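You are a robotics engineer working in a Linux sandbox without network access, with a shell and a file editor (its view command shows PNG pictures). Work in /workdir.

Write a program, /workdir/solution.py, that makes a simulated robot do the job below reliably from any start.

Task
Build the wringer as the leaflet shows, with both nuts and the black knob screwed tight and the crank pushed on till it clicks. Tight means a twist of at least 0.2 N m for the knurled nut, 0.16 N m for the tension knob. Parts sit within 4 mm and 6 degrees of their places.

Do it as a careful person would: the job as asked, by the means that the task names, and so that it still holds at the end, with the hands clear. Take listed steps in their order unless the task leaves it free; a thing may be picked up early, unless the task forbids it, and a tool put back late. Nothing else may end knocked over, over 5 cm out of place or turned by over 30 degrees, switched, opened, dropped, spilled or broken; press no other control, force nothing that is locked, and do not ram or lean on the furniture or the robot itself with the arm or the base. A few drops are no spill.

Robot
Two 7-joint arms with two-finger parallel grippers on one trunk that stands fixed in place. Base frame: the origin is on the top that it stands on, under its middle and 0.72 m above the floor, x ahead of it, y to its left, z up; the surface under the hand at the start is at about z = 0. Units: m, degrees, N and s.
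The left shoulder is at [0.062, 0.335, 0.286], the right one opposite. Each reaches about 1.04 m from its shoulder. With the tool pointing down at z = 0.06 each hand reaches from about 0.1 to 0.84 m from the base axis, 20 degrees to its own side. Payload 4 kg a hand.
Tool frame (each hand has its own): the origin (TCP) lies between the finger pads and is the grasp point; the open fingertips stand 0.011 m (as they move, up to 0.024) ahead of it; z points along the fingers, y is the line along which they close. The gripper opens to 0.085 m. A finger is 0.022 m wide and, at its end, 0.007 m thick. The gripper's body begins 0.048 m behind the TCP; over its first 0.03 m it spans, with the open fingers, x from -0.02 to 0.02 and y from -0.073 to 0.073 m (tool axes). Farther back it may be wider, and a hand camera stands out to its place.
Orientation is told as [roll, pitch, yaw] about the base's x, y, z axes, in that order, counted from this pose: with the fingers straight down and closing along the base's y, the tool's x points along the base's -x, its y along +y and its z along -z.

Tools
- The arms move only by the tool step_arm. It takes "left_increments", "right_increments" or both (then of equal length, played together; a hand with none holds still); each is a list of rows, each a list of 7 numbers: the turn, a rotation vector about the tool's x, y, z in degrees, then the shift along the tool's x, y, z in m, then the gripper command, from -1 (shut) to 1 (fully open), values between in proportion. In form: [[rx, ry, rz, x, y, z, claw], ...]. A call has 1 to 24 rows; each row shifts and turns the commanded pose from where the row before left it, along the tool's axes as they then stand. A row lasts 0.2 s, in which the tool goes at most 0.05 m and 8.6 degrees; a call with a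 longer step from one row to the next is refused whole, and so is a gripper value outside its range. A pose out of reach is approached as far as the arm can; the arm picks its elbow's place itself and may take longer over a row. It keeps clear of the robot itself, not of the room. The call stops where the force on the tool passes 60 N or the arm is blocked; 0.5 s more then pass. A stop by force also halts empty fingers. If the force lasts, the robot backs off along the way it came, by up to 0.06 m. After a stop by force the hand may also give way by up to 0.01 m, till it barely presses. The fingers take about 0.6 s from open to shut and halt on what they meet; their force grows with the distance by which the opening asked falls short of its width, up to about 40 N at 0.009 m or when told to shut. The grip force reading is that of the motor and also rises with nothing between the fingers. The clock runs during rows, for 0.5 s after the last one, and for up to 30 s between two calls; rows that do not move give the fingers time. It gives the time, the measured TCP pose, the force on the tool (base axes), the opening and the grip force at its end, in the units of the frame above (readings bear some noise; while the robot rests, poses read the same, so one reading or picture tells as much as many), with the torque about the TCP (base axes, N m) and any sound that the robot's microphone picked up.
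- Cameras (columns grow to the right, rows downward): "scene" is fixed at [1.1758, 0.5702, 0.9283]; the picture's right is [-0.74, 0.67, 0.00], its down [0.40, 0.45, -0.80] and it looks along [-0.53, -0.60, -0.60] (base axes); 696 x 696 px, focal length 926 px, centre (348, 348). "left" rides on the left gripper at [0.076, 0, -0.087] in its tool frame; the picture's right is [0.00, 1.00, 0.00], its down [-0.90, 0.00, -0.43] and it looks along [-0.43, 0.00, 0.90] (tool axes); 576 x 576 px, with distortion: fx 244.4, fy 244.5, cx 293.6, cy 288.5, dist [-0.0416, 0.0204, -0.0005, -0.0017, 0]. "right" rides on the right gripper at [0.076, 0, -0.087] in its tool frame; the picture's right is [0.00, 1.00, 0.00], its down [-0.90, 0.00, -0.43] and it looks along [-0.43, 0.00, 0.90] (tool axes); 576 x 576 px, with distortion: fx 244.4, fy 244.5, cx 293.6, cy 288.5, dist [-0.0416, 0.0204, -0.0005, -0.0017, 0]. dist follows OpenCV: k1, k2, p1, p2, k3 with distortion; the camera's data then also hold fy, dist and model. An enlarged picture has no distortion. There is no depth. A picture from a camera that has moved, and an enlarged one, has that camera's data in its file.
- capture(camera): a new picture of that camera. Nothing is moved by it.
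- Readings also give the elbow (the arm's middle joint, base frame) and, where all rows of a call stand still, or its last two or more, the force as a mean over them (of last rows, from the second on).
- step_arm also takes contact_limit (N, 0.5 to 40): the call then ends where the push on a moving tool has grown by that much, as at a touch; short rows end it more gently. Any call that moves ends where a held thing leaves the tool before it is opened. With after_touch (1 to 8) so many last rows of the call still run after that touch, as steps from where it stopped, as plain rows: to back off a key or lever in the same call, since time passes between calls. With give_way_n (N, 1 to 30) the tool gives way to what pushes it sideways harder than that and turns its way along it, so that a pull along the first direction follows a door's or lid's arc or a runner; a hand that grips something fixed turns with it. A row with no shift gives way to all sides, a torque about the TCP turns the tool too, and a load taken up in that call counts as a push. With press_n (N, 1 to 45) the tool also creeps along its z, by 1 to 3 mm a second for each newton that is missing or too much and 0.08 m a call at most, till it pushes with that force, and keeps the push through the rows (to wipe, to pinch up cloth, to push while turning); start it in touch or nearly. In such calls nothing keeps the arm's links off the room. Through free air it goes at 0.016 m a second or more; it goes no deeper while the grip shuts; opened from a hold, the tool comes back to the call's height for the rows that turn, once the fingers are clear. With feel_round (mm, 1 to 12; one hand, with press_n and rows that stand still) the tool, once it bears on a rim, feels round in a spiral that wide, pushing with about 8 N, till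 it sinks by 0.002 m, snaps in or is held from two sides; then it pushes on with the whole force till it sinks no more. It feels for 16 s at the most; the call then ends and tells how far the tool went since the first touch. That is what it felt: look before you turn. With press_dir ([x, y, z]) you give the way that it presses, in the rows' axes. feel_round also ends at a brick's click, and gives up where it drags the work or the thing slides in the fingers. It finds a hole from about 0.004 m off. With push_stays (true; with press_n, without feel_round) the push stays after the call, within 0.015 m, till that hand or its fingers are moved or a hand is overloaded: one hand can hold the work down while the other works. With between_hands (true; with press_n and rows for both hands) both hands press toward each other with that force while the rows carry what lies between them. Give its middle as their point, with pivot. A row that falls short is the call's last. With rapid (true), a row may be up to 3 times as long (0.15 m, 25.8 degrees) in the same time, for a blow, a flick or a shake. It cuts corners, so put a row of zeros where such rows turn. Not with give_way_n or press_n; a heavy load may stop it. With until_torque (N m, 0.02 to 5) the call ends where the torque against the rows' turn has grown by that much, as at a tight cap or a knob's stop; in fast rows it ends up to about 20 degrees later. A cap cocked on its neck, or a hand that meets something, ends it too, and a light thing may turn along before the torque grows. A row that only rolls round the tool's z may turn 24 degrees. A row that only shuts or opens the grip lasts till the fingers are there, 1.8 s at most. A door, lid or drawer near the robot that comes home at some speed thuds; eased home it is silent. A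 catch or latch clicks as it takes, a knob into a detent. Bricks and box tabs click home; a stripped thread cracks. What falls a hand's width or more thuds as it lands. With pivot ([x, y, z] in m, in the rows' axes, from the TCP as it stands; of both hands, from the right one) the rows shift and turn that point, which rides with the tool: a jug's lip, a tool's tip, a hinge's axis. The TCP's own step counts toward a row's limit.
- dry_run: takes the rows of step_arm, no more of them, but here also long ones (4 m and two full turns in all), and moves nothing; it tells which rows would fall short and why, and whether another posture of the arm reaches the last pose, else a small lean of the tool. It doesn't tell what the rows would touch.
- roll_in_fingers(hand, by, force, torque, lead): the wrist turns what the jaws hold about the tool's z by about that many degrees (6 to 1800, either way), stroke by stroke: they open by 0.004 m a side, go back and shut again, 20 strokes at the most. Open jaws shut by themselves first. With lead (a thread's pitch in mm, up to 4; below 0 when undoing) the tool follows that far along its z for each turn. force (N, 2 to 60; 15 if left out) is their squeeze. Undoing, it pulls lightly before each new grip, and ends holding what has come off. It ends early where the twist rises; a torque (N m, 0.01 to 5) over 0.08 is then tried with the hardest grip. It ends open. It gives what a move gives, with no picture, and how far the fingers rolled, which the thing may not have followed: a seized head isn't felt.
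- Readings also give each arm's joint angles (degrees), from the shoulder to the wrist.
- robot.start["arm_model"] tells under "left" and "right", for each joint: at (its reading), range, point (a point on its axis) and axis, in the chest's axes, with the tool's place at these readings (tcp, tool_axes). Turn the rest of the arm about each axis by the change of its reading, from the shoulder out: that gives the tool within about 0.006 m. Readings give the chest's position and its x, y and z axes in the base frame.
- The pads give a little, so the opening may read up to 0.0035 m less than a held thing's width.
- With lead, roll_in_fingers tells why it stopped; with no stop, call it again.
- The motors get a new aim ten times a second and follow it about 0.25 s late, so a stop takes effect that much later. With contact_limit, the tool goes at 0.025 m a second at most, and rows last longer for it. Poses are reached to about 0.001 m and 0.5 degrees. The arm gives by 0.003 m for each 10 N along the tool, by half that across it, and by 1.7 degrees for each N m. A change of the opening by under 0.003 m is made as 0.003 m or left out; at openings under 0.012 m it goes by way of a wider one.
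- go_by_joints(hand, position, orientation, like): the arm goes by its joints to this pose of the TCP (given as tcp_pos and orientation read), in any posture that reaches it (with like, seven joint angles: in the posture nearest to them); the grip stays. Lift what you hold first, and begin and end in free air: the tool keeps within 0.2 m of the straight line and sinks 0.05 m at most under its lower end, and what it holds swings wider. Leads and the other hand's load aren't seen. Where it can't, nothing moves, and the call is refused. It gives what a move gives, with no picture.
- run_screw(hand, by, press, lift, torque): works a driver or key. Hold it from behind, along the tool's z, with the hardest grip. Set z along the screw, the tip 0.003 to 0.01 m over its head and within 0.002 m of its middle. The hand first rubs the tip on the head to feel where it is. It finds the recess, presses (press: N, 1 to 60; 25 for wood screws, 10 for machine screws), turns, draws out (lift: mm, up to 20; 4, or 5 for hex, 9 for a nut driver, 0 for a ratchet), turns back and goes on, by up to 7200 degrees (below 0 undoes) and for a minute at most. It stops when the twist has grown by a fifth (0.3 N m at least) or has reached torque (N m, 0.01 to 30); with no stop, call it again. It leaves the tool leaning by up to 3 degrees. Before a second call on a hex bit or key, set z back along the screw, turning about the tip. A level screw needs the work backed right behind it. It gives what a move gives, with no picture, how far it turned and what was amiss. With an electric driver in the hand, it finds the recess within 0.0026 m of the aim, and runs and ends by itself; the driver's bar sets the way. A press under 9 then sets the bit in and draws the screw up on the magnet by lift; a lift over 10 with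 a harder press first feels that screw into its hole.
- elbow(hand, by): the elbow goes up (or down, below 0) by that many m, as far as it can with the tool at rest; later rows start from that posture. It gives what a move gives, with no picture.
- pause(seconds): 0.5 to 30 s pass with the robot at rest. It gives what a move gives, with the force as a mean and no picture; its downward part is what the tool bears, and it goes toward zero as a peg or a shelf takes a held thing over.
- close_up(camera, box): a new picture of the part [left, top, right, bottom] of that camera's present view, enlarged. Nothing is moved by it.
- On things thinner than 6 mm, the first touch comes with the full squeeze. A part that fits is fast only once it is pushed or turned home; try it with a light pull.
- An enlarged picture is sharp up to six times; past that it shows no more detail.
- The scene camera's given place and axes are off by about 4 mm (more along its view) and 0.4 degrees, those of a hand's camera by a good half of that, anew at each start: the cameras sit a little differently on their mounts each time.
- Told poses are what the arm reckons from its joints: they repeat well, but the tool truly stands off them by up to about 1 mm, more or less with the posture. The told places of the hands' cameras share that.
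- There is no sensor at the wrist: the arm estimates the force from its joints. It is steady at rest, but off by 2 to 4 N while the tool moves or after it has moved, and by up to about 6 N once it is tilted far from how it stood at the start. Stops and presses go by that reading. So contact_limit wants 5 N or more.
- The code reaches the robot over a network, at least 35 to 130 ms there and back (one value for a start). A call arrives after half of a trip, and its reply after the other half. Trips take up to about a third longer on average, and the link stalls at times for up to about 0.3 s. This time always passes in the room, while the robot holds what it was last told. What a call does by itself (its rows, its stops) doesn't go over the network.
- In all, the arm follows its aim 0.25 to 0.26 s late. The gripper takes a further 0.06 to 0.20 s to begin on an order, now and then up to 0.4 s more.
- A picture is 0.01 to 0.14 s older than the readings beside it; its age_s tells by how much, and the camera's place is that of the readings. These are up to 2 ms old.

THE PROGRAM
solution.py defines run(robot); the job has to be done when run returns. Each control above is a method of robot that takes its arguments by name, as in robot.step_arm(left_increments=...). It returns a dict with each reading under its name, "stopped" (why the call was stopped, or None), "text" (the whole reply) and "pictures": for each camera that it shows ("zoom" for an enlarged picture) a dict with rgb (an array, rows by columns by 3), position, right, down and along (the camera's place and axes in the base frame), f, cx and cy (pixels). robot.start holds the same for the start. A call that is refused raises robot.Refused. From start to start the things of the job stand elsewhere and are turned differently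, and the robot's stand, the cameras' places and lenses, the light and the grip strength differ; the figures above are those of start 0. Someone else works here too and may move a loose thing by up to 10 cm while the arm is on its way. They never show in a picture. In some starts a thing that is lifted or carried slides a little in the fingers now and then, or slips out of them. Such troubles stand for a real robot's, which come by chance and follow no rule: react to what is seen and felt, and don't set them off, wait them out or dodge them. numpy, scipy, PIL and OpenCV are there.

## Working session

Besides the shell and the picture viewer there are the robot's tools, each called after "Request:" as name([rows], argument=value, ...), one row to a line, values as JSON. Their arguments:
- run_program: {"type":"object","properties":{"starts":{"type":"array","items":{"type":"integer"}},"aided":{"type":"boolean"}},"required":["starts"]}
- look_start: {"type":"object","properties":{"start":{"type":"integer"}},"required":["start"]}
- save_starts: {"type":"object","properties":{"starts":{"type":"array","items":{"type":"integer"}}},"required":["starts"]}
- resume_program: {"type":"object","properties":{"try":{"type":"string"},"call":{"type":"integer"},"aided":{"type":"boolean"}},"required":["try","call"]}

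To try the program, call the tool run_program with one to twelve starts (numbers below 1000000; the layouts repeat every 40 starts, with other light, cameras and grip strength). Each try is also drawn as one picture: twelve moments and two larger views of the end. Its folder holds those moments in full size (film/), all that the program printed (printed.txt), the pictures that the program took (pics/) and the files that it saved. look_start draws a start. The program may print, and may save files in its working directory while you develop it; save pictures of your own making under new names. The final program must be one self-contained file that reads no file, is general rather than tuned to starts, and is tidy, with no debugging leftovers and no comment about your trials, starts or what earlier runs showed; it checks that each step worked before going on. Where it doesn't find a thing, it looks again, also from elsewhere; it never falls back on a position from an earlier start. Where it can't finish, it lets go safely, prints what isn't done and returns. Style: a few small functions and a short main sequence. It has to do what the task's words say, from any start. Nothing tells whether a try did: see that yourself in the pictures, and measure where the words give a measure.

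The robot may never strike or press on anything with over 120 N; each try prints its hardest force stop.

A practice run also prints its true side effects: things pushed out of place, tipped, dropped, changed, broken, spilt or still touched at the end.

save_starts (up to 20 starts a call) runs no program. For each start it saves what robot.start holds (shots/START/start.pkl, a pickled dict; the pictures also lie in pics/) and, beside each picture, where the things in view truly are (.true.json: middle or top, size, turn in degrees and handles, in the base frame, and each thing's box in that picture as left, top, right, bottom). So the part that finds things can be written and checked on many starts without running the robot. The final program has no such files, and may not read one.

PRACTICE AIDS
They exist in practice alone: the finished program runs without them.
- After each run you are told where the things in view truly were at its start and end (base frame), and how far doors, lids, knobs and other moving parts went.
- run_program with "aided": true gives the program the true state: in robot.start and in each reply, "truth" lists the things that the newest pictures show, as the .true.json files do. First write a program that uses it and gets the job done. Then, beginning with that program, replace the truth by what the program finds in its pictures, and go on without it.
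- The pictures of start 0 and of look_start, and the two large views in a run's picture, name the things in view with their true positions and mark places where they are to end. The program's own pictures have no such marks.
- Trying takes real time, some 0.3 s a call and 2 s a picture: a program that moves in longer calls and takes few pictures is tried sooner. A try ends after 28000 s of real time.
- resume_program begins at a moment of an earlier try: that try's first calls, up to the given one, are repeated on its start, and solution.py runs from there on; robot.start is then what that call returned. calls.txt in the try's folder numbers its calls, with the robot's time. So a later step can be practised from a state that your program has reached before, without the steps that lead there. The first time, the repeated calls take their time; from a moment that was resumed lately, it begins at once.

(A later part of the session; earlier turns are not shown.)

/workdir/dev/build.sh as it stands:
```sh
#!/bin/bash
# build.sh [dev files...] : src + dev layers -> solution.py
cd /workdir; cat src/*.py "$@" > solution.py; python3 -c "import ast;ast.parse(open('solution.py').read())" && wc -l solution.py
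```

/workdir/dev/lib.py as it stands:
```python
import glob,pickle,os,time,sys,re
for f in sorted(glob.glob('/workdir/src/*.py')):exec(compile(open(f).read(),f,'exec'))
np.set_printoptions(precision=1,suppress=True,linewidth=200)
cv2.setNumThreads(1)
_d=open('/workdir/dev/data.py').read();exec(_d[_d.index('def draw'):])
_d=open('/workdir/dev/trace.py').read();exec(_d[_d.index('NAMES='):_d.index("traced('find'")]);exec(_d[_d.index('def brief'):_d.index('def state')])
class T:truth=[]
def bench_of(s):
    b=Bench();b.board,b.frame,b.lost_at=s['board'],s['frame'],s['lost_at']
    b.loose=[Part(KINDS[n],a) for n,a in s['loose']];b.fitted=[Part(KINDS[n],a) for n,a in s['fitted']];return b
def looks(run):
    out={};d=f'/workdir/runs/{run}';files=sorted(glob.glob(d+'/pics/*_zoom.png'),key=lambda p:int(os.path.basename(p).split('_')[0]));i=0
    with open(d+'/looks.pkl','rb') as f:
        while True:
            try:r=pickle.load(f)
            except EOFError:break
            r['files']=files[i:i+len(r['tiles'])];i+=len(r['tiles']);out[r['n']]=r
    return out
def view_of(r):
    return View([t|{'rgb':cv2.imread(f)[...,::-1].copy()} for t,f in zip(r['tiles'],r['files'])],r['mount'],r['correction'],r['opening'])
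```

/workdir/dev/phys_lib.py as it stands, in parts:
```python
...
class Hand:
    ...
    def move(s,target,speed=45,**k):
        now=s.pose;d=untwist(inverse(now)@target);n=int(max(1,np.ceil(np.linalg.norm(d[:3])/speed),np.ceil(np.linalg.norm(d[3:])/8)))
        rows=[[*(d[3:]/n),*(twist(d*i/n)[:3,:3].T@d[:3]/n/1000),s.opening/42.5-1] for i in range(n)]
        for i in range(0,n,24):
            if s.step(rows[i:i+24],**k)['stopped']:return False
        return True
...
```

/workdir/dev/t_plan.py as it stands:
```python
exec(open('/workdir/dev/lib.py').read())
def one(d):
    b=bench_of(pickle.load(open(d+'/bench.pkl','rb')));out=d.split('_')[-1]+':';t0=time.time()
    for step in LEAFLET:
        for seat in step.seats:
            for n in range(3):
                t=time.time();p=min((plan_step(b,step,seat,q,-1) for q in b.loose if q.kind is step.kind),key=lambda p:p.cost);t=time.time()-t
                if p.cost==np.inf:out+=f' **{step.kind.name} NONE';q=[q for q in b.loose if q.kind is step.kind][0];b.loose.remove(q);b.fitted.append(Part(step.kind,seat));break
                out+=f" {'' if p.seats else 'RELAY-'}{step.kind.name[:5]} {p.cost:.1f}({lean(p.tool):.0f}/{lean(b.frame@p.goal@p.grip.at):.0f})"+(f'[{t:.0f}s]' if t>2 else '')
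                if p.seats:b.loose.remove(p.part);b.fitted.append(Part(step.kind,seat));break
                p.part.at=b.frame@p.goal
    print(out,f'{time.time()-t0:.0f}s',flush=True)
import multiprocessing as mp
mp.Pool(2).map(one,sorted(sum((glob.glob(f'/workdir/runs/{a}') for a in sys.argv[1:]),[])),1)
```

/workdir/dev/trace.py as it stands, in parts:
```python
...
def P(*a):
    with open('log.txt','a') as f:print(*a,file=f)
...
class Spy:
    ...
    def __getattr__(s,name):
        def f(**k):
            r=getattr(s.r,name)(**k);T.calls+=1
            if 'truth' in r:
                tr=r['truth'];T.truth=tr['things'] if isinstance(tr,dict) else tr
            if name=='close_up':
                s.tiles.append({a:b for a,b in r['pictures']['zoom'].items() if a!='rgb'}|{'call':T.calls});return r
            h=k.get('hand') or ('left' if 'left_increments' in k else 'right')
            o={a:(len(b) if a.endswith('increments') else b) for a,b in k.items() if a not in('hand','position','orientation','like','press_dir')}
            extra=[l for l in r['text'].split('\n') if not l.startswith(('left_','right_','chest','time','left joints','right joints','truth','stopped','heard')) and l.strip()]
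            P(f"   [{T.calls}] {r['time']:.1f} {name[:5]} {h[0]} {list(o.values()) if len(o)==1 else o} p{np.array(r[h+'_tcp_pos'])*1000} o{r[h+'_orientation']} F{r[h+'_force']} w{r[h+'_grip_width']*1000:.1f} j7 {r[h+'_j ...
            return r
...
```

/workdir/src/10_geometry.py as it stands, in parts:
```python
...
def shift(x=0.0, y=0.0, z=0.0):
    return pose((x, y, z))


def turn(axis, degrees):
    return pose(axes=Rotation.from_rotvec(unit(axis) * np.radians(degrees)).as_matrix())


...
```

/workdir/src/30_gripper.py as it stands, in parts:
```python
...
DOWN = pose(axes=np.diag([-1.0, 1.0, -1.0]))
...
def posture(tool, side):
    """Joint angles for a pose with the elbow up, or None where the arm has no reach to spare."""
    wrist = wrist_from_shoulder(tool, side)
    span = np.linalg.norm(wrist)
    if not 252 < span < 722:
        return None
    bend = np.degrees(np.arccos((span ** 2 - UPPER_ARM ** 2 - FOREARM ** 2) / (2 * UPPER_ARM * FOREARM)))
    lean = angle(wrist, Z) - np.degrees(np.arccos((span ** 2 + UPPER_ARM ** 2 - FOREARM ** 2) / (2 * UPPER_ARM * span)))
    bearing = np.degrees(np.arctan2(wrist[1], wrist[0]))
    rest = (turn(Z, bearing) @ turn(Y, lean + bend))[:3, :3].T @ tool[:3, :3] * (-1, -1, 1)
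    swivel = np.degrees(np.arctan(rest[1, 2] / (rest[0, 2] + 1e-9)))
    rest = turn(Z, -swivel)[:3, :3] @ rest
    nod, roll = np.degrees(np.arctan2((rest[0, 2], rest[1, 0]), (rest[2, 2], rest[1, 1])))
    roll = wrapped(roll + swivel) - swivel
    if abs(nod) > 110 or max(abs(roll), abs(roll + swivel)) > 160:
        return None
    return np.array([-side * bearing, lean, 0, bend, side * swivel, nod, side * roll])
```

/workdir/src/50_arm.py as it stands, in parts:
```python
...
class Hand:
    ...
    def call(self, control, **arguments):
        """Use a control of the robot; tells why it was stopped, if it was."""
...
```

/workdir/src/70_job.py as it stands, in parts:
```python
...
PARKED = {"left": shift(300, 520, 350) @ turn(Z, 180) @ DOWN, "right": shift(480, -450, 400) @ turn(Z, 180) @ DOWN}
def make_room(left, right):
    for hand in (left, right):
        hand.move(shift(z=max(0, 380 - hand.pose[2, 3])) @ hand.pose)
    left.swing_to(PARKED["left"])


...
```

```bash
cd /workdir && awk '/== STEP 0/{f=1} /== STEP 2/{f=0} f' runs/017_start9/log.txt | cut -c1-250; grep -n 'left the tool' -B6 runs/017_start7/log.txt | cut -c1-250; grep 'sight (' runs/017_start*/log.txt | cut -c1-150
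```

```text
== STEP 0 drip pan call 38 wall 65 cpu 20
  choose (0.1s) drip pan cost 0.6 seats True w 58 open 75 lean 11/0 part [350.6 159.5   4.1] [ 1.7 11.  96.7] goal [ 0.  0. 25.] [0. 0. 0.]
   [39] 55.8 step_ r [10] p[358.6 126.4 145.2] o[11.1, -1.3, -173.4] F[0.4, -0.3, 0.2] w85.3 j7 -74.5   
   look #8 inspect f=942 calls 40..
   [44] 58.2 step_ r [7] p[350.9 178.6  98.9] o[10.9, -2.0, -173.4] F[0.3, 0.2, -0.8] w85.3 j7 -74.1   
   look #9 inspect f=785 calls 45..
    shaken 0.71->0.71/49
  inspect (0.4s) [350.3 158.9   5.5] [ 1.3 11.8 96.6] err[-0.7  0.3 -1.7] tilt 11.9/11
  choose (0.0s) drip pan cost 0.6 seats True w 58 open 75 lean 12/0 part [350.3 158.9   5.5] [ 1.3 11.8 96.6] goal [ 0.  0. 25.] [0. 0. 0.]
   [49] 60.0 step_ r [1] p[350.9 178.4  99.8] o[11.7, -1.5, -174.0] F[0.9, -0.3, 0.0] w75.1 j7 -74.8   
   [50] 63.0 step_ r {'right_increments': 6, 'contact_limit': 8} p[349.5 166.9  43.5] o[12.2, -1.1, -173.5] F[1.3, 0.1, 1.1] w75.1 j7 -77.3   
   [51] 64.4 step_ r {'right_increments': 4, 'contact_limit': 8} p[351.4 163.7  31.6] o[11.8, -1.4, -174.0] F[1.6, -0.7, -0.4] w75.1 j7 -77.7   
   [52] 66.1 step_ r [1] p[351.  164.2  31.8] o[11.8, -1.4, -174.0] F[1.0, 0.0, -1.3] w58.0 j7 -77.7   
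  close_on (0.0s) 
   [53] 67.5 step_ r [3] p[351.2 164.7  57.3] o[11.7, -1.4, -174.0] F[-1.1, 0.5, 0.0] w29.9 j7 -76.8 STOP stopped in row 3 (right hand): the held thing left the tool; the commanded pose is now the  
  take MISHAP: the drip pan slipped out
  recover (0.0s) 
   [54] 70.1 step_ r [10] p[328.6 137.  260. ] o[-5.8, -5.0, 179.8] F[0.3, -0.6, -0.1] w85.3 j7 -76.7   
   look #10 look_for f=555 calls 55..
   [59] 72.9 step_ r [9] p[240.7 189.  236.3] o[6.1, 15.2, -178.6] F[0.5, -1.0, 1.3] w85.3 j7 -98.3   
   look #11 look_for f=717 calls 60..
  find (0.9s) drip pan 0.66/52 [350.6 159.7   1.2] [ -1.2  -1.6 -84.1] err[-1.2  1.1 -6.8] tilt 2.0/11
  look_for (1.2s) 
  choose (0.4s) drip pan cost 2.5 seats True w 58 open 75 lean 2/0 part [350.6 159.7   1.2] [ -1.2  -1.6 -84.1] goal [ 0.  0. 25.] [0. 0. 0.]
   [64] 77.0 step_ r [9] p[334.1 100.8 137.1] o[1.6, -1.4, -174.3] F[0.5, 0.0, -1.1] w85.3 j7 -78.2   
   look #12 inspect f=845 calls 65..
   [69] 79.4 step_ r [7] p[327.4 160.3  99.8] o[1.5, -1.0, -174.2] F[0.7, -0.5, -0.5] w85.3 j7 -80.6   
   look #13 inspect f=690 calls 70..
    shaken 0.70->0.70/51
  inspect (0.4s) [350.9 157.7   5.3] [ -1.7  -7.8 -83.8] err[-1.   0.3 -2.8] tilt 8.0/11
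  choose (0.0s) drip pan cost 0.4 seats True w 58 open 75 lean 8/0 part [350.9 157.7   5.3] [ -1.7  -7.8 -83.8] goal [ 0.  0. 25.] [0. 0. 0.]
   [74] 82.2 step_ r [6] p[352.6 171.3 100.3] o[7.9, -1.9, -173.9] F[-0.2, -0.3, 1.1] w75.1 j7 -73.9   
   [75] 85.0 step_ r {'right_increments': 6, 'contact_limit': 8} p[351.3 162.9  43.3] o[7.7, -1.5, -173.9] F[-0.8, 0.5, 1.4] w75.1 j7 -75.9   
   [76] 86.4 step_ r {'right_increments': 4, 'contact_limit': 8} p[351.4 161.2  32.3] o[7.7, -1.5, -173.9] F[0.0, 0.8, 0.5] w75.1 j7 -76.2   
   [77] 87.9 step_ r [1] p[351.4 161.3  32.5] o[7.7, -1.5, -173.9] F[-0.2, 0.7, 0.8] w58.9 j7 -76.2   
  close_on (0.0s) 
   [78] 89.2 step_ r [3] p[351.5 161.3  57.8] o[7.6, -1.5, -174.0] F[0.2, 0.7, -1.9] w58.9 j7 -76.1   
  take (0.0s) held-vs-plan [-0.1 -0.   0.9] [-0.1 -0.2  0.1]
   [79] 94.6 step_ r [24] p[ 298.4 -279.5  162.6] o[-0.1, -0.2, -89.8] F[-1.5, -0.3, -1.4] w58.9 j7 28.0   
   [80] 95.8 step_ r [3] p[ 299.4 -279.9   80.9] o[-0.2, -0.2, -89.8] F[-1.4, 0.6, 0.4] w58.9 j7 12.7   
   [81] 98.0 elbow r [0.3] p[ 299.1 -280.1   80.9] o[-0.3, -0.2, -89.8] F[0.3, 0.4, 0.0] w58.9 j7 48.1   right hand out of reach, approached as far as the arm can: row 1
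   look #14 sight f=476 calls 82..
    shaken 0.66->0.66/20
  track_frame (0.0s) 0.79/22 [ 299.8 -279.1    0.5] [-0.   0.   0.1]
  sight (0.3s) held change (tool axes) [-0.3 -0.1 -0.3] [-0.3  1.5  0.1] seated [ 300.  -278.3   52.6] [-179.6    1.3   90.2]
   [86] 99.9 step_ r {'right_increments': 3, 'contact_limit': 8} p[ 300.2 -278.4   63.5] o[0.0, -1.2, -89.8] F[-0.5, 1.0, 0.0] w58.0 j7 41.5   
   [87] 101.5 step_ r {'right_increments': 5, 'contact_limit': 8} p[ 300.  -278.    55.5] o[-0.4, -0.9, -89.8] F[-0.4, -0.6, 4.1] w58.0 j7 40.5 STOP stopped in row 5 (right hand): the force on the tool changed by as much as was asked; the   
  slide_in (0.0s) SHORT 2.9 off [0.  0.3 2.9]
   [88] 102.7 step_ r [3] p[ 299.7 -278.    79.8] o[-0.7, -1.6, -89.8] F[-0.1, -0.5, -1.3] w58.0 j7 45.5   
   look #15 sight f=471 calls 89..
    shaken 0.70->0.70/20
  track_frame (0.0s) 0.78/22 [ 299.6 -278.9    0.4] [-0.   0.   0.1]
  sight (0.2s) held change (tool axes) [ 0.1 -0.1  4.3] [-0.1 -0.3 -0.1] seated [ 300.  -278.2   56.8] [-179.5    1.    90.2]
   [93] 104.2 step_ r {'right_increments': 2, 'contact_limit': 8} p[ 299.4 -278.4   67.9] o[-0.5, -1.2, -89.8] F[-0.1, -0.2, 0.4] w58.0 j7 43.0   
   [94] 106.2 step_ r {'right_increments': 5, 'contact_limit': 8} p[ 300.7 -278.    55.5] o[-0.3, -1.0, -89.7] F[-0.7, -0.3, 0.7] w58.0 j7 40.3 STOP stopped in row 5 (right hand): the force on the tool changed by as much as was asked; the   
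  slide_in (0.0s) SHORT -1.3 off [ 0.7  0.2 -1.3]
   [95] 107.7 step_ r [1] p[ 300.7 -277.9   55.5] o[-0.4, -1.1, -89.7] F[-1.2, -0.2, 1.6] w66.4 j7 40.2   
   [96] 109.9 step_ r {'right_increments': 5, 'contact_limit': 15} p[ 300.6 -276.9   95.2] o[-0.3, -1.1, -89.8] F[-0.6, -0.8, -2.0] w66.4 j7 49.6   
   [97] 110.7 step_ r [1] p[ 300.5 -277.   120.6] o[-0.2, -1.1, -89.7] F[-0.1, -0.1, 0.4] w66.4 j7 55.9   
   look #16 seen_seated f=666 calls 98..
  seen_seated (0.2s) drip pan 0.80/24 vs seat [ 1.  -0.3 -1.2] [-0.1 -0.  -0. ] released [ 0.9  0.2 -1.3] [ 0.  -0.2  0.1]
== STEP 1 fork call 101 wall 173 cpu 23
  choose (0.2s) fork cost 0.3 seats True w 22 open 39 lean 5/5 part [349.9  -5.1   8.8] [-0.  -0.   0.1] goal [   0. -125.   79.] [0. 0. 0.]
   [102] 116.7 step_ r [24] p[340.5 -65.5 268.5] o[0.0, 4.9, -179.8] F[-0.4, 1.0, 1.2] w54.5 j7 -61.5   
   [103] 117.9 step_ r [3] p[338.9 -65.9 188.5] o[0.0, 4.9, -179.7] F[1.0, 0.6, 0.0] w54.5 j7 -68.6   
   look #17 inspect f=1421 calls 104..
   [105] 120.6 step_ r [10] p[343.1  -4.8 154.3] o[-0.1, 4.8, 179.7] F[0.1, -0.8, 2.3] w54.5 j7 -79.4   
   look #18 inspect f=1229 calls 106..
    shaken 0.93->0.93/64
  inspect (0.2s) [349.7  -4.8   9.6] [ 0. -0.  0.] err[-0.3  0.2  0.6] tilt 0.0/0
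  choose (0.0s) fork cost 0.3 seats True w 22 open 39 lean 5/5 part [349.7  -4.8   9.6] [ 0. -0.  0.] goal [   0. -125.   79.] [0. 0. 0.]
   [107] 122.1 step_ r [1] p[341.9  -4.7 155.4] o[-0.1, 4.9, -179.8] F[0.0, -0.1, 1.0] w39.1 j7 -79.0   
   [108] 125.0 step_ r {'right_increments': 6, 'contact_limit': 8} p[346.4  -4.7  97.3] o[0.3, 5.1, -179.7] F[-0.7, 0.6, 0.8] w39.1 j7 -84.0   
   [109] 126.4 step_ r {'right_increments': 4, 'contact_limit': 8} p[347.6  -5.2  84.8] o[0.0, 4.7, 179.7] F[-0.5, -1.7, 1.1] w39.1 j7 -84.7   
   [110] 127.4 step_ r [1] p[348.4  -4.7  84.7] o[-0.4, 5.1, 179.7] F[-0.5, 0.2, 1.1] w22.0 j7 -85.1   
  close_on (0.0s) 
   [111] 128.6 step_ r [3] p[348.2  -4.6 110.5] o[-0.4, 5.1, 179.6] F[1.0, -1.4, -0.4] w22.0 j7 -83.3   
  take (0.0s) held-vs-plan [-0.5 -0.5 -0.6] [-0.4 -0.1 -0.3]
   [112] 132.8 step_ r [18] p[ 298.4 -404.   297.6] o[-0.2, 5.0, 179.6] F[-0.2, 1.0, -0.1] w22.0 j7 22.0   
   look #19 sight f=641 calls 113..
    shaken 0.91->0.91/27
  track_frame (0.0s) 0.65/21 [ 298.8 -280.3    0. ] [-0.   0.   0.2]
  sight (0.1s) held change (tool axes) [-0.3  0.4  0.9] [-0.   0.3 -0.1] seated [ 298.5 -405.5  155. ] [-179.6   -4.8   -0.2]
   [114] 134.2 step_ r {'right_increments': 3, 'contact_limit': 8} p[ 298.8 -404.9  280.8] o[-0.3, 4.8, -179.9] F[0.4, 0.6, 1.1] w22.0 j7 22.7   
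   [115] 135.9 step_ r {'right_increments': 24, 'contact_limit': 8} p[ 299.2 -405.8  272.4] o[-0.3, 4.8, -179.8] F[-0.9, 1.0, -1.0] w22.0 j7 22.8 STOP stopped in row 6 (right hand): the force on the tool changed by as much as was asked; the   
   [116] 148.5 step_ r {'right_increments': 4, 'press_n': 12, 'feel_round': 3} p[ 299.  -405.1  192.4] o[-0.3, 4.9, -179.8] F[-0.3, -0.5, 1.3] w22.0 j7 22.7   
   [117] 151.9 step_ r {'right_increments': 14, 'contact_limit': 12} p[ 298.2 -405.4  154.7] o[-0.3, 4.9, 179.7] F[-2.6, 1.9, 10.5] w22.0 j7 22.1   
  slide_in (0.0s) SHORT -0.3 off [-0.3  0.1 -0.3]
   [118] 153.3 step_ r [1] p[ 298.2 -405.3  154.6] o[-0.4, 4.9, 179.7] F[-1.0, 0.6, 2.5] w30.4 j7 22.1   
   [119] 155.5 step_ r {'right_increments': 5, 'contact_limit': 15} p[ 294.4 -406.4  191.3] o[-0.7, 4.6, 179.6] F[0.1, 0.5, -0.6] w30.4 j7 23.4   
   [120] 156.6 step_ r [3] p[ 294.3 -405.7  311.5] o[-0.6, 4.7, 179.5] F[0.1, 0.1, -0.2] w30.4 j7 22.5   
   look #20 seen_seated f=1359 calls 121..
  seen_seated (0.1s) fork 0.90/20 vs seat [-0.4 -0.1 -0.5] [-0.2  0.1 -0.2] released [-0.2 -0.1 -0.3] [-0.1 -0.1 -0.2]
406-   [329] 483.2 step_ r {'right_increments': 6, 'contact_limit': 8} p[571.8  44.1  50.1] o[0.0, -0.1, -148.0] F[-1.1, 1.2, -1.7] w44.4 j7 -3.5   
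407-   [330] 484.6 step_ r {'right_increments': 4, 'contact_limit': 8} p[572.6  43.3  38. ] o[0.0, -0.1, -148.0] F[0.7, -0.2, -1.0] w44.4 j7 -3.5   
408-   [331] 485.8 step_ r [1] p[572.6  43.5  38.8] o[-0.1, 0.3, -148.0] F[-0.5, -0.1, -1.3] w26.8 j7 -3.4   
409-  close_on (0.0s) 
410-   [332] 487.0 step_ r [3] p[573.   44.   63.9] o[0.0, 0.3, -148.0] F[0.1, 1.1, -2.2] w26.8 j7 -3.5   
411-  take (0.0s) held-vs-plan [-0.4 -0.1  0.4] [-0.1 -0.3  0. ]
412:   [333] 489.9 step_ r [24] p[ 475.7 -197.6  279.5] o[-0.2, 0.3, -171.0] F[-0.9, 0.6, -0.8] w0.0 j7 -5.5 STOP stopped in row 11 (right hand): the held thing left the tool; the commanded pose is now th HEARD thud 
runs/017_start2/log.txt:  sight (0.2s) held change (tool axes) [ 0.6 -0.2  0.3] [-0.3  0.7  0.1] seated [ 398.2 -380.6   52.1] [-179.9    0.8  -89.8]
runs/017_start2/log.txt:  sight (0.1s) held change (tool axes) [-0.3 -0.4  1.1] [ 0.9  0.2 -0. ] seated [ 398.7 -505.4  156.4] [179.1  -4.8   0.4]
runs/017_start2/log.txt:  sight (0.1s) held change (tool axes) [ 0.6  0.  -0.6] [0.3 0.3 0.1] seated [ 399.4 -256.   154.2] [179.8   5.   -0.2]
runs/017_start2/log.txt:  sight (0.2s) held change (tool axes) [-0.2  0.  -0.3] [0.1 0.4 0. ] seated [ 398.  -381.2  105.4] [-180.     0.2  -89.6]
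runs/017_start2/log.txt:  sight (0.2s) held change (tool axes) [-0.2  0.1  0.1] [0.2 0.8 0.2] seated [ 398.4 -381.2  148.5] [179.8   0.7 -89.9]
runs/017_start2/log.txt:  sight (0.2s) held change (tool axes) [ 0.6  0.  -0.6] [-0.2  0.4 -0.1] seated [ 396.1 -505.8  177. ] [-179.8   -4.6   -0.1]
runs/017_start2/log.txt:  sight (0.2s) held change (tool axes) [ 0.4  0.1 -0. ] [-0.1  0.3 -0.2] seated [ 400.5 -255.9  177. ] [-179.6    5.3   -0.2]
runs/017_start2/log.txt:  sight (0.1s) held change (tool axes) [-1.2 -0.   2.1] [0.2 1.  0. ] seated [ 393.1 -505.4  193.2] [179.9 -19.   -0.5]
runs/017_start2/log.txt:  sight (0.1s) held change (tool axes) [-0.6 -0.1  1.6] [-0.1  0.3 -0. ] seated [ 400.3 -255.9  193.1] [-179.8    0.1   -0.2]
runs/017_start2/log.txt:  sight (0.2s) held change (tool axes) [0.7 0.  0.3] [-0.1  0.4 -0.1] seated [ 398.4 -399.6  200.6] [180.    0.2 -89.9]
runs/017_start2/log.txt:  sight (0.2s) held change (tool axes) [0.9 0.1 0.3] [-0.2  0.2  0.3] seated [ 398.3 -399.2  217.4] [-179.5    0.2  -90. ]
runs/017_start2/log.txt:  sight (0.1s) held change (tool axes) [ 1.5  0.1 -0.6] [-0.3  3.3 -0. ] seated [ 420.3 -505.6  247.8] [-179.7    3.4  -30.6]
runs/017_start2/log.txt:  sight (0.1s) held change (tool axes) [ 0.3 -0.   0.4] [-0.   3.1  0. ] seated [ 377.3 -255.3  248.9] [179.7   3.4  14.6]
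runs/017_start2/log.txt:  sight (0.4s) held change (tool axes) [-4.2  0.1  4.5] [ -0.1 -11.2  -0.1] seated [ 555.1 -141.8   53.5] [-179.8  -10.9    0.
runs/017_start2/log.txt:  sight (0.1s) held change (tool axes) [-1.7  0.1  1.8] [-0.  -7.   0.1] seated [ 552.8 -141.8   57. ] [-179.8  -17.9    0.2]
runs/017_start7/log.txt:  sight (0.2s) held change (tool axes) [-0.7  0.1  2. ] [-0.3 -0.   0.1] seated [ 349.8 -332.3   53.8] [-179.8    0.1  -90. ]
runs/017_start7/log.txt:  sight (0.1s) held change (tool axes) [-0.9 -0.3  0.1] [ 0.2 -0.1 -0. ] seated [ 349.3 -455.2  154.9] [179.6  -5.    0.2]
runs/017_start7/log.txt:  sight (0.1s) held change (tool axes) [-0.5  0.2 -0.4] [-0.5 -0.1  0.1] seated [ 352.6 -205.5  154.6] [-179.6    4.7   -0.1]
runs/017_start7/log.txt:  sight (0.2s) held change (tool axes) [-0.2  0.  -0.3] [ 0.   0.1 -0.2] seated [ 349.7 -329.7  106.8] [-179.7    0.    89.9]
runs/017_start7/log.txt:  sight (0.2s) held change (tool axes) [-0.3 -0.  -0.3] [-0.1  0.5 -0.1] seated [ 350.3 -330.   148.8] [-179.3    0.5   90. ]
runs/017_start7/log.txt:  sight (0.2s) held change (tool axes) [ 0.   0.  -0.2] [-0.1 -0.1  0. ] seated [ 347.7 -455.2  175.3] [-179.7   -5.5    0.4]
runs/017_start7/log.txt:  sight (0.2s) held change (tool axes) [ 0.1 -0.1 -0.1] [ 0.1  0.6 -0.1] seated [410.   49.7  38.8] [179.5   0.4  60.1]
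runs/017_start7/log.txt:  sight (0.2s) held change (tool axes) [-0.3  0.1  0.1] [-0.  -0.   0.1] seated [ 350.5 -205.3  177.1] [-179.8    4.9   -0. ]
runs/017_start7/log.txt:  sight (0.1s) held change (tool axes) [-2.3 -0.1  2.4] [-0.2 -0.7  0. ] seated [ 352.1 -455.4  194.1] [179.9  -0.9   0. ]
runs/017_start7/log.txt:  sight (0.1s) held change (tool axes) [-2.3 -0.2  2.9] [0.4 0.1 0.1] seated [ 347.  -205.7  196.8] [179.6 -14.8  -0.2]
runs/017_start7/log.txt:  sight (0.2s) held change (tool axes) [-0.  -0.1 -0.3] [ 0.1 -0.7 -0. ] seated [ 350.1 -310.2  201.7] [179.9  -0.7  89.9]
runs/017_start7/log.txt:  sight (0.2s) held change (tool axes) [ 0.  -0.1 -0. ] [-0.5 -0.   0.1] seated [ 350.2 -309.8  218.5] [-179.4   -0.    90.1]
runs/017_start7/log.txt:  sight (0.1s) held change (tool axes) [0.6 0.  0.3] [0.9 5.6 0.3] seated [ 370.8 -454.2  249.3] [179.   -4.8 -15.3]
runs/017_start7/log.txt:  sight (0.1s) held change (tool axes) [ 0.1 -0.  -0.2] [0.6 0.4 0.3] seated [ 371.  -454.1  249.1] [178.4  -4.3 -15.1]
runs/017_start7/log.txt:  sight (0.1s) held change (tool axes) [-0.4 -0.   0.7] [-0.2  3.   0.1] seated [ 329.  -203.8  249.9] [-180.     2.5   29.9]
runs/017_start7/log.txt:  sight (0.2s) held change (tool axes) [-1.7 -0.1  1.8] [ 0.   0.3 -0. ] seated [ 352.  -330.3  255.3] [179.8   0.3  -0.1]
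runs/017_start7/log.txt:  sight (0.2s) held change (tool axes) [-0.3  0.1 -1.1] [ 0.6 -0.1 -0.1] seated [ 419.  -349.5  125. ] [153.2  -0.2 -90.2]
runs/017_start7/log.txt:  sight (0.2s) held change (tool axes) [ 0.3 -0.5  0.4] [ 1.7 -1.2 -0.4] seated [ 349.7 -170.2  108.2] [178.5  23.6  89.8]
runs/017_start9/log.txt:  sight (0.3s) held change (tool axes) [-0.3 -0.1 -0.3] [-0.3  1.5  0.1] seated [ 300.  -278.3   52.6] [-179.6    1.3   90.2]
runs/017_start9/log.txt:  sight (0.2s) held change (tool axes) [ 0.1 -0.1  4.3] [-0.1 -0.3 -0.1] seated [ 300.  -278.2   56.8] [-179.5    1.    90.2]
runs/017_start9/log.txt:  sight (0.1s) held change (tool axes) [-0.3  0.4  0.9] [-0.   0.3 -0.1] seated [ 298.5 -405.5  155. ] [-179.6   -4.8   -0.2]
runs/017_start9/log.txt:  sight (0.1s) held change (tool axes) [-0.1  0.1  0.2] [ 0.1  0.4 -0.2] seated [ 302.3 -155.8  155.2] [180.    5.6   0.1]
runs/017_start9/log.txt:  sight (0.2s) held change (tool axes) [ 0.6 -0.  -0.8] [ 0.1  0.1 -0.1] seated [ 299.7 -280.4  106.5] [179.5   0.3  89.9]
runs/017_start9/log.txt:  sight (0.2s) held change (tool axes) [ 0.5 -0.  -0.5] [ 0.   0.1 -0. ] seated [ 299.8 -281.4  148.2] [-179.9   -0.1   89.8]
runs/017_start9/log.txt:  sight (0.2s) held change (tool axes) [-0.1  0.   0.3] [-0.   0.5 -0.1] seated [ 298.8 -404.9  177.4] [-180.    -4.5   -0.3]
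runs/017_start9/log.txt:  sight (0.2s) held change (tool axes) [ 0.2  0.  -0.6] [-0.1  0.5  0.1] seated [ 301.  -155.5  176.5] [180.    5.6   0. ]
runs/017_start9/log.txt:  sight (0.1s) held change (tool axes) [-1.3 -0.   2.1] [-0.1 -0.1  0. ] seated [ 299.5 -405.5  193.9] [-179.9   -0.3   -0.2]
runs/017_start9/log.txt:  sight (0.1s) held change (tool axes) [-1.4 -0.   1.7] [-0.1  0.  -0. ] seated [ 300.2 -155.4  194.4] [-179.9    0.    -0.6]
runs/017_start9/log.txt:  sight (0.2s) held change (tool axes) [ 0.3 -0.1  2.3] [0.1 1.2 0.1] seated [ 300.1 -259.5  203.4] [180.    1.3  90. ]
runs/017_start9/log.txt:  sight (0.3s) held change (tool axes) [ 0.9 -0.1 -0.3] [-0.5  0.2 -0. ] seated [ 300.1 -261.4  218.2] [-179.9    0.2   90. ]
runs/017_start9/log.txt:  sight (0.1s) held change (tool axes) [-0.2  0.1  0.4] [1.2 0.2 0. ] seated [ 323.1 -405.2  249.6] [179.2   0.1 -15. ]
runs/017_start9/log.txt:  sight (0.1s) held change (tool axes) [-0.   0.1  1.7] [ 0.2  2.9 -0.1] seated [ 277.6 -154.7  250.6] [-179.9    3.1   45. ]
runs/017_start9/log.txt:  sight (0.2s) held change (tool axes) [-1.7 -0.2  1.2] [-0.2 -2.5 -0.1] seated [366.5  98.6  46.2] [-179.8   -2.6  119.7]
runs/017_start9/log.txt:  sight (0.2s) held change (tool axes) [-1.4 -0.   0. ] [ 0.7 -5.3 -0.6] seated [ 291.7 -292.2  246.2] [180.  -50.5  59.6]
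runs/017_start9/log.txt:  sight (0.2s) held change (tool axes) [-0.1 -0.  -0. ] [ 0.  -0.4 -0.1] seated [ 291.8 -292.9  246.5] [180.  -50.9  59.5]
runs/017_start9/log.txt:  sight (0.2s) held change (tool axes) [-0.1  0.  -0.9] [-0.3  0.8  0.1] seated [ 369.4 -297.8  125.5] [154.1   1.  -90.2]
runs/017_start9/log.txt:  sight (0.2s) held change (tool axes) [ 0.6 -0.5 -0.4] [ 1.2 -1.6 -0.4] seated [ 300.6 -120.4  106.6] [178.8  23.2  89.4]
```

```bash
cd /workdir && python3 - <<'E'
import re
p='dev/trace.py';s=open(p).read()
s=s.replace("""j7 {r[h+'_joint angles'][6]}\"""","""j{np.array(r[h+'_joint angles']).round().astype(int)}\"""")
open(p,'w').write(s)
p='src/30_gripper.py';s=open(p).read()
s=s.replace('''    """Joint angles for a pose with the elbow up, or None where the arm has no reach to spare."""''','''    """Joint angles for a pose with the elbow up and the wrist bent down, or None where the arm has no reach to spare."""''')
s=s.replace("swivel = np.degrees(np.arctan(rest[1, 2] / (rest[0, 2] + 1e-9)))","swivel = np.degrees(np.arctan2(rest[1, 2], rest[0, 2]))")
s=s.replace("if abs(nod) > 110 or max(abs(roll), abs(roll + swivel)) > 160:","if not 18 < nod < 110 or abs(swivel) > 115 or max(abs(roll), abs(roll + swivel)) > 160:")
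open(p,'w').write(s)
E
cat > dev/flip_main.py <<'E'

def run(robot):
    r=Spy(robot);left,right=Hand(r,'left'),Hand(r,'right');make_room(left,right)
    def go(goal,like):
        o=Rotation.from_matrix((goal@DOWN)[:3,:3]).as_euler('xyz',degrees=True)
        try:right.call('go_by_joints',hand='right',position=(goal[:3,3]/1000).tolist(),orientation=o.tolist(),like=list(map(float,like)));return True
        except robot.Refused as e:P('REFUSED',str(e)[:300]);return False
    def flipped(j):return j*(1,1,1,1,1,-1,1)+(0,0,0,0,-180*np.sign(j[4]),0,-180*np.sign(j[6]))
    for tilt in (0,-30,-60):
        g=shift(520,-330,400)@turn(X,12)@turn(Y,tilt)@turn(Z,200)@DOWN
        j=posture(g,-1);P('tilt',tilt,j)
        go(g,j);go(g,flipped(j));go(g,j)
    g=shift(520,-330,400)@turn(X,12)@turn(Y,-60)@turn(Z,200)@DOWN;j=posture(g,-1)
    for tilt in (0,30):
        go(g,flipped(j));h=shift(480,-330,400)@turn(X,12)@turn(Y,tilt)@turn(Z,200)@DOWN
        right.move(h);P('now unflip');go(h,posture(h,-1) if posture(h,-1) is not None else j);go(PARKED['right'],posture(PARKED['right'],-1))
E
dev/build.sh dev/trace.py dev/flip_main.py; python3 dev/t_plan.py '016_start*'
```

```text
1468 solution.py
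start1: drip  4.6(4/7) RELAY-fork 14.7(0/0) fork 0.5(5/5) fork 4.3(15/15) drive 0.4(2/0) press 0.4(0/0) block 0.6(5/5) block 0.5(5/5) buffe 0.0(1/0) buffe 0.1(1/0) bar 0.2(2/0) bridg 0.2(2/0) nut 1.6(14/5)[4s] nut 8.3(25/30) knob 11.6(42/45) feed  5.2(10/26) crank 3.8(25/25) 7s
start0: drip  1.0(15/0) fork 0.3(5/5) fork 0.3(5/5) drive 0.6(3/0) press 0.6(1/0) block 0.3(5/5) RELAY-block 14.8(0/0) block 0.4(5/5) buffe 0.0(2/0) buffe 0.0(1/0) bar 0.3(2/0) bridg 2.0(15/0) nut 1.0(16/0)[3s] RELAY-nut 26.8(4/0)[2s] nut 12.3(45/45) RELAY-knob 28.5(7/0) knob 12.4(45/45) feed  4.1(10/26) crank 3.8(25/25) 11s
start2: drip  2.3(3/0) fork 0.4(5/5) fork 0.4(5/5) drive 0.5(0/0) press 0.5(3/0) block 0.3(5/5) block 0.3(5/5) buffe 0.0(0/0) RELAY-buffe 15.8(13/20) buffe 0.0(0/0) bar 0.2(0/0) bridg 0.2(2/0) nut 0.0(1/0) nut 0.3(5/10) knob 21.5(46/45) feed  4.8(9/26) crank 3.9(25/25) 6s
start4: drip  4.8(4/0) fork 0.3(5/5) fork 0.2(5/5) drive 0.6(1/0) press 0.6(2/0) block 0.3(5/5) block 0.3(5/5) buffe 0.3(1/0) buffe 2.3(16/15) bar 0.4(2/0) bridg 0.3(2/0) nut 0.0(2/0) nut 1.8(12/5) knob 9.3(41/30) feed  5.0(9/26) crank 3.8(25/25) 7s
start3: drip  3.4(8/0) fork 0.2(5/5) fork 0.5(5/5) drive 0.6(3/0) press 0.6(3/0) block 0.3(4/5) block 0.5(5/5) buffe 1.0(1/0)[4s] buffe 1.2(0/0)[2s] bar 1.3(1/0) bridg 0.4(4/0) nut 0.1(6/0)[2s] RELAY-nut 26.4(5/0)[2s] nut 13.3(46/45) RELAY-knob 27.0(1/0) knob 12.4(45/45) feed  3.0(10/26) crank 3.8(24/25) 14s
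start5: drip  5.6(4/0) fork 0.2(5/5) fork 5.0(5/5) drive 0.5(4/0) press 0.5(4/0) block 0.3(5/5) block 0.4(5/5) buffe 0.4(1/0) buffe 0.5(1/0)[2s] bar 0.2(3/0) bridg 0.2(1/0) nut 0.3(2/10) nut 1.0(11/10) RELAY-knob 27.6(16/15) knob 12.3(45/45) feed  5.2(10/26) crank 3.8(25/25) 8s
start6: drip  2.0(4/0) fork 0.2(5/5) fork 0.4(5/5) drive 0.6(4/0) press 0.6(0/0) block 0.3(5/5) block 1.4(5/5) buffe 0.1(0/0) buffe 0.3(1/0) bar 0.3(2/0) bridg 0.3(1/0) nut 0.0(1/0) nut 2.5(10/15) RELAY-knob 29.2(15/15) knob 13.0(45/45) feed  4.1(10/26) crank 3.8(25/25) 5s
start7: drip  0.5(1/7) fork 1.3(5/5) fork 0.3(5/5) drive 0.6(0/0) press 0.6(4/0) block 0.6(5/5) RELAY-block 14.8(0/0) block 0.4(5/5) buffe 0.0(0/0) buffe 2.4(17/15) bar 0.3(2/0) bridg 0.3(1/0) nut 0.0(3/0) nut 1.6(12/10) knob 0.2(5/5) feed  4.3(9/26) crank 3.8(25/25) 5s
start9: drip  0.8(11/7) fork 0.3(5/5) fork 1.3(5/5) drive 0.4(4/0) press 0.4(3/0) block 0.6(6/5) block 0.3(5/5) buffe 0.0(0/0) buffe 0.0(1/0) bar 0.2(3/0) bridg 1.1(19/0) nut 0.0(1/0) nut 0.1(6/0) RELAY-knob 27.2(2/0) knob 12.6(45/45) feed  3.4(9/26) crank 3.9(25/25) 2s
start8: drip  2.3(5/0) fork 0.3(5/5) fork 4.3(15/15) drive 0.6(3/0) press 0.6(4/0) block 1.1(5/5) block 3.9(15/15) buffe 0.4(0/0) buffe 0.4(1/0) bar 0.3(3/0) bridg 0.8(13/0) nut 0.0(2/0) nut 4.3(13/30) RELAY-knob 27.0(2/0) knob 12.4(45/45) feed  5.8(10/26) crank 3.8(25/25) 7s
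```

Request:
run_program(starts=[2], aided=true)

```text
start 2: the program crashed; ended at 72 s after 9 calls; force stops 0; side effects: none; picture: runs/018_start2/film.png
truly, at the start (base frame, m): drip pan middle [0.435, 0.005, 0.021], turned 180.0 degrees; drive roller middle [0.541, -0.371, 0.03], turned 180.0 degrees; pressure roller middle [0.614, -0.38, 0.03], turned 180.0 degrees; bearing fork middle [0.395, -0.194, 0.039], turned -131.0 degrees; pressure block middle [0.468, -0.168, 0.032], turned 160.0 degrees; rubber buffer middle [0.476, -0.109, 0.017], turned 21.0 degrees; bearing fork middle [0.415, -0.103, 0.039], turned 37.0 degrees; pressure block middle [0.634, -0.147, 0.032], turned 117.0 degrees; rubber buffer middle [0.656, -0.096, 0.012], turned -133.0 degrees; pressure bar middle [0.485, -0.595, 0.021], turned 180.0 degrees; bridge plate middle [0.485, -0.765, 0.024], turned 180.0 degrees; feed board middle [0.485, -0.673, 0.021], turned 180.0 degrees; knurled nut middle [0.34, -0.17, 0.017], turned -60.0 degrees; knurled nut middle [0.575, 0.007, 0.017], turned 90.0 degrees; tension knob middle [0.59, -0.066, 0.027], turned -30.0 degrees; crank middle [0.361, -0.094, 0.049], turned -180.0 degrees
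truly, at the end (base frame, m): drip pan middle [0.435, 0.005, 0.021], turned 180.0 degrees; drive roller middle [0.541, -0.371, 0.03], turned 180.0 degrees; pressure roller middle [0.614, -0.38, 0.03], turned 180.0 degrees; bearing fork middle [0.395, -0.194, 0.039], turned -131.0 degrees; pressure block middle [0.468, -0.168, 0.032], turned 160.0 degrees; rubber buffer middle [0.476, -0.109, 0.017], turned 21.0 degrees; bearing fork middle [0.415, -0.103, 0.039], turned 37.0 degrees; pressure block middle [0.634, -0.147, 0.032], turned 117.0 degrees; rubber buffer middle [0.656, -0.096, 0.012], turned -133.0 degrees; pressure bar middle [0.485, -0.595, 0.021], turned 180.0 degrees; bridge plate middle [0.485, -0.765, 0.024], turned 180.0 degrees; feed board middle [0.485, -0.673, 0.021], turned 180.0 degrees; knurled nut middle [0.34, -0.17, 0.017], turned -60.0 degrees; knurled nut middle [0.575, 0.007, 0.017], turned 90.0 degrees; tension knob middle [0.59, -0.066, 0.027], turned -30.0 degrees; crank middle [0.361, -0.094, 0.049], turned -180.0 degrees
Traceback (most recent call last):
  File "solution.py", line 1464, in run
    go(g,j);go(g,flipped(j));go(g,j)
    ~~^^^^^
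  File "solution.py", line 1458, in go
    try:right.call('go_by_joints',hand='right',position=(goal[:3,3]/1000).tolist(),orientation=o.tolist(),like=list(map(float,like)));return True
                                                                                                                    ~~~^^^^^^^^^^^^
TypeError: 'NoneType' object is not iterable
```

```bash
cd /workdir; cat runs/018_start2/log.txt | cut -c1-300
```

```text
   [1] 1.0 step_ l [2] p[451.1 -86.8 379.8] o[-0.1, 0.0, -0.2] F[-1.5, -1.5, -0.8] w85.2 j[ 48  39   3  36  -2 104 134]   
   [2] 2.1 step_ r [3] p[ 448.2 -580.8  381. ] o[-0.1, 0.0, 0.0] F[0.4, 0.1, 1.3] w85.2 j[ -15   21   29   68  -10   93 -138]   
   [3] 7.7 go_by l {} p[299.5 519.8 350.1] o[0.0, 0.2, -179.9] F[-0.4, -1.2, -0.1] w85.2 j[-33  -1   6 100   0  81  38]   
tilt 0 [ -8.   21.    0.   64.6 -11.9  96.   26.9]
   [4] 16.8 go_by r {} p[ 520.4 -329.5  399.8] o[-11.2, 3.8, -160.4] F[-0.5, -1.1, 2.6] w85.2 j[ -9  21  -1  64 -11  96  26]   
   [5] 30.1 go_by r {} p[ 520.3 -329.7  399.9] o[-11.4, 4.3, -160.6] F[0.4, 0.2, 1.3] w85.2 j[  -4   21    6   65  166  -96 -151]   
   [6] 47.2 go_by r {} p[ 520.1 -329.9  399.1] o[-11.4, 3.9, -160.4] F[0.5, -0.4, 1.7] w85.2 j[ -9  21  -1  64 -12  96  27]   
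tilt -30 [-10.3  -0.1   0.   98.3 -19.   54.9  34.4]
   [7] 50.0 go_by r {} p[ 519.4 -330.1  399.8] o[-2.1, 32.1, -163.9] F[-1.5, 2.1, -0.3] w85.2 j[-12   0  -2  98 -20  55  35]   
   [8] 60.9 go_by r {} p[ 520.1 -329.6  399.5] o[-1.9, 32.1, -163.6] F[-2.3, 0.7, 0.0] w85.2 j[ -15    0   -4   98  161  -55 -145]   
   [9] 71.8 go_by r {} p[ 520.3 -330.1  399.6] o[-1.6, 32.1, -163.7] F[0.1, 0.5, -0.8] w85.2 j[  4  -1  14  99 -19  55  34]   
tilt -60 None
```

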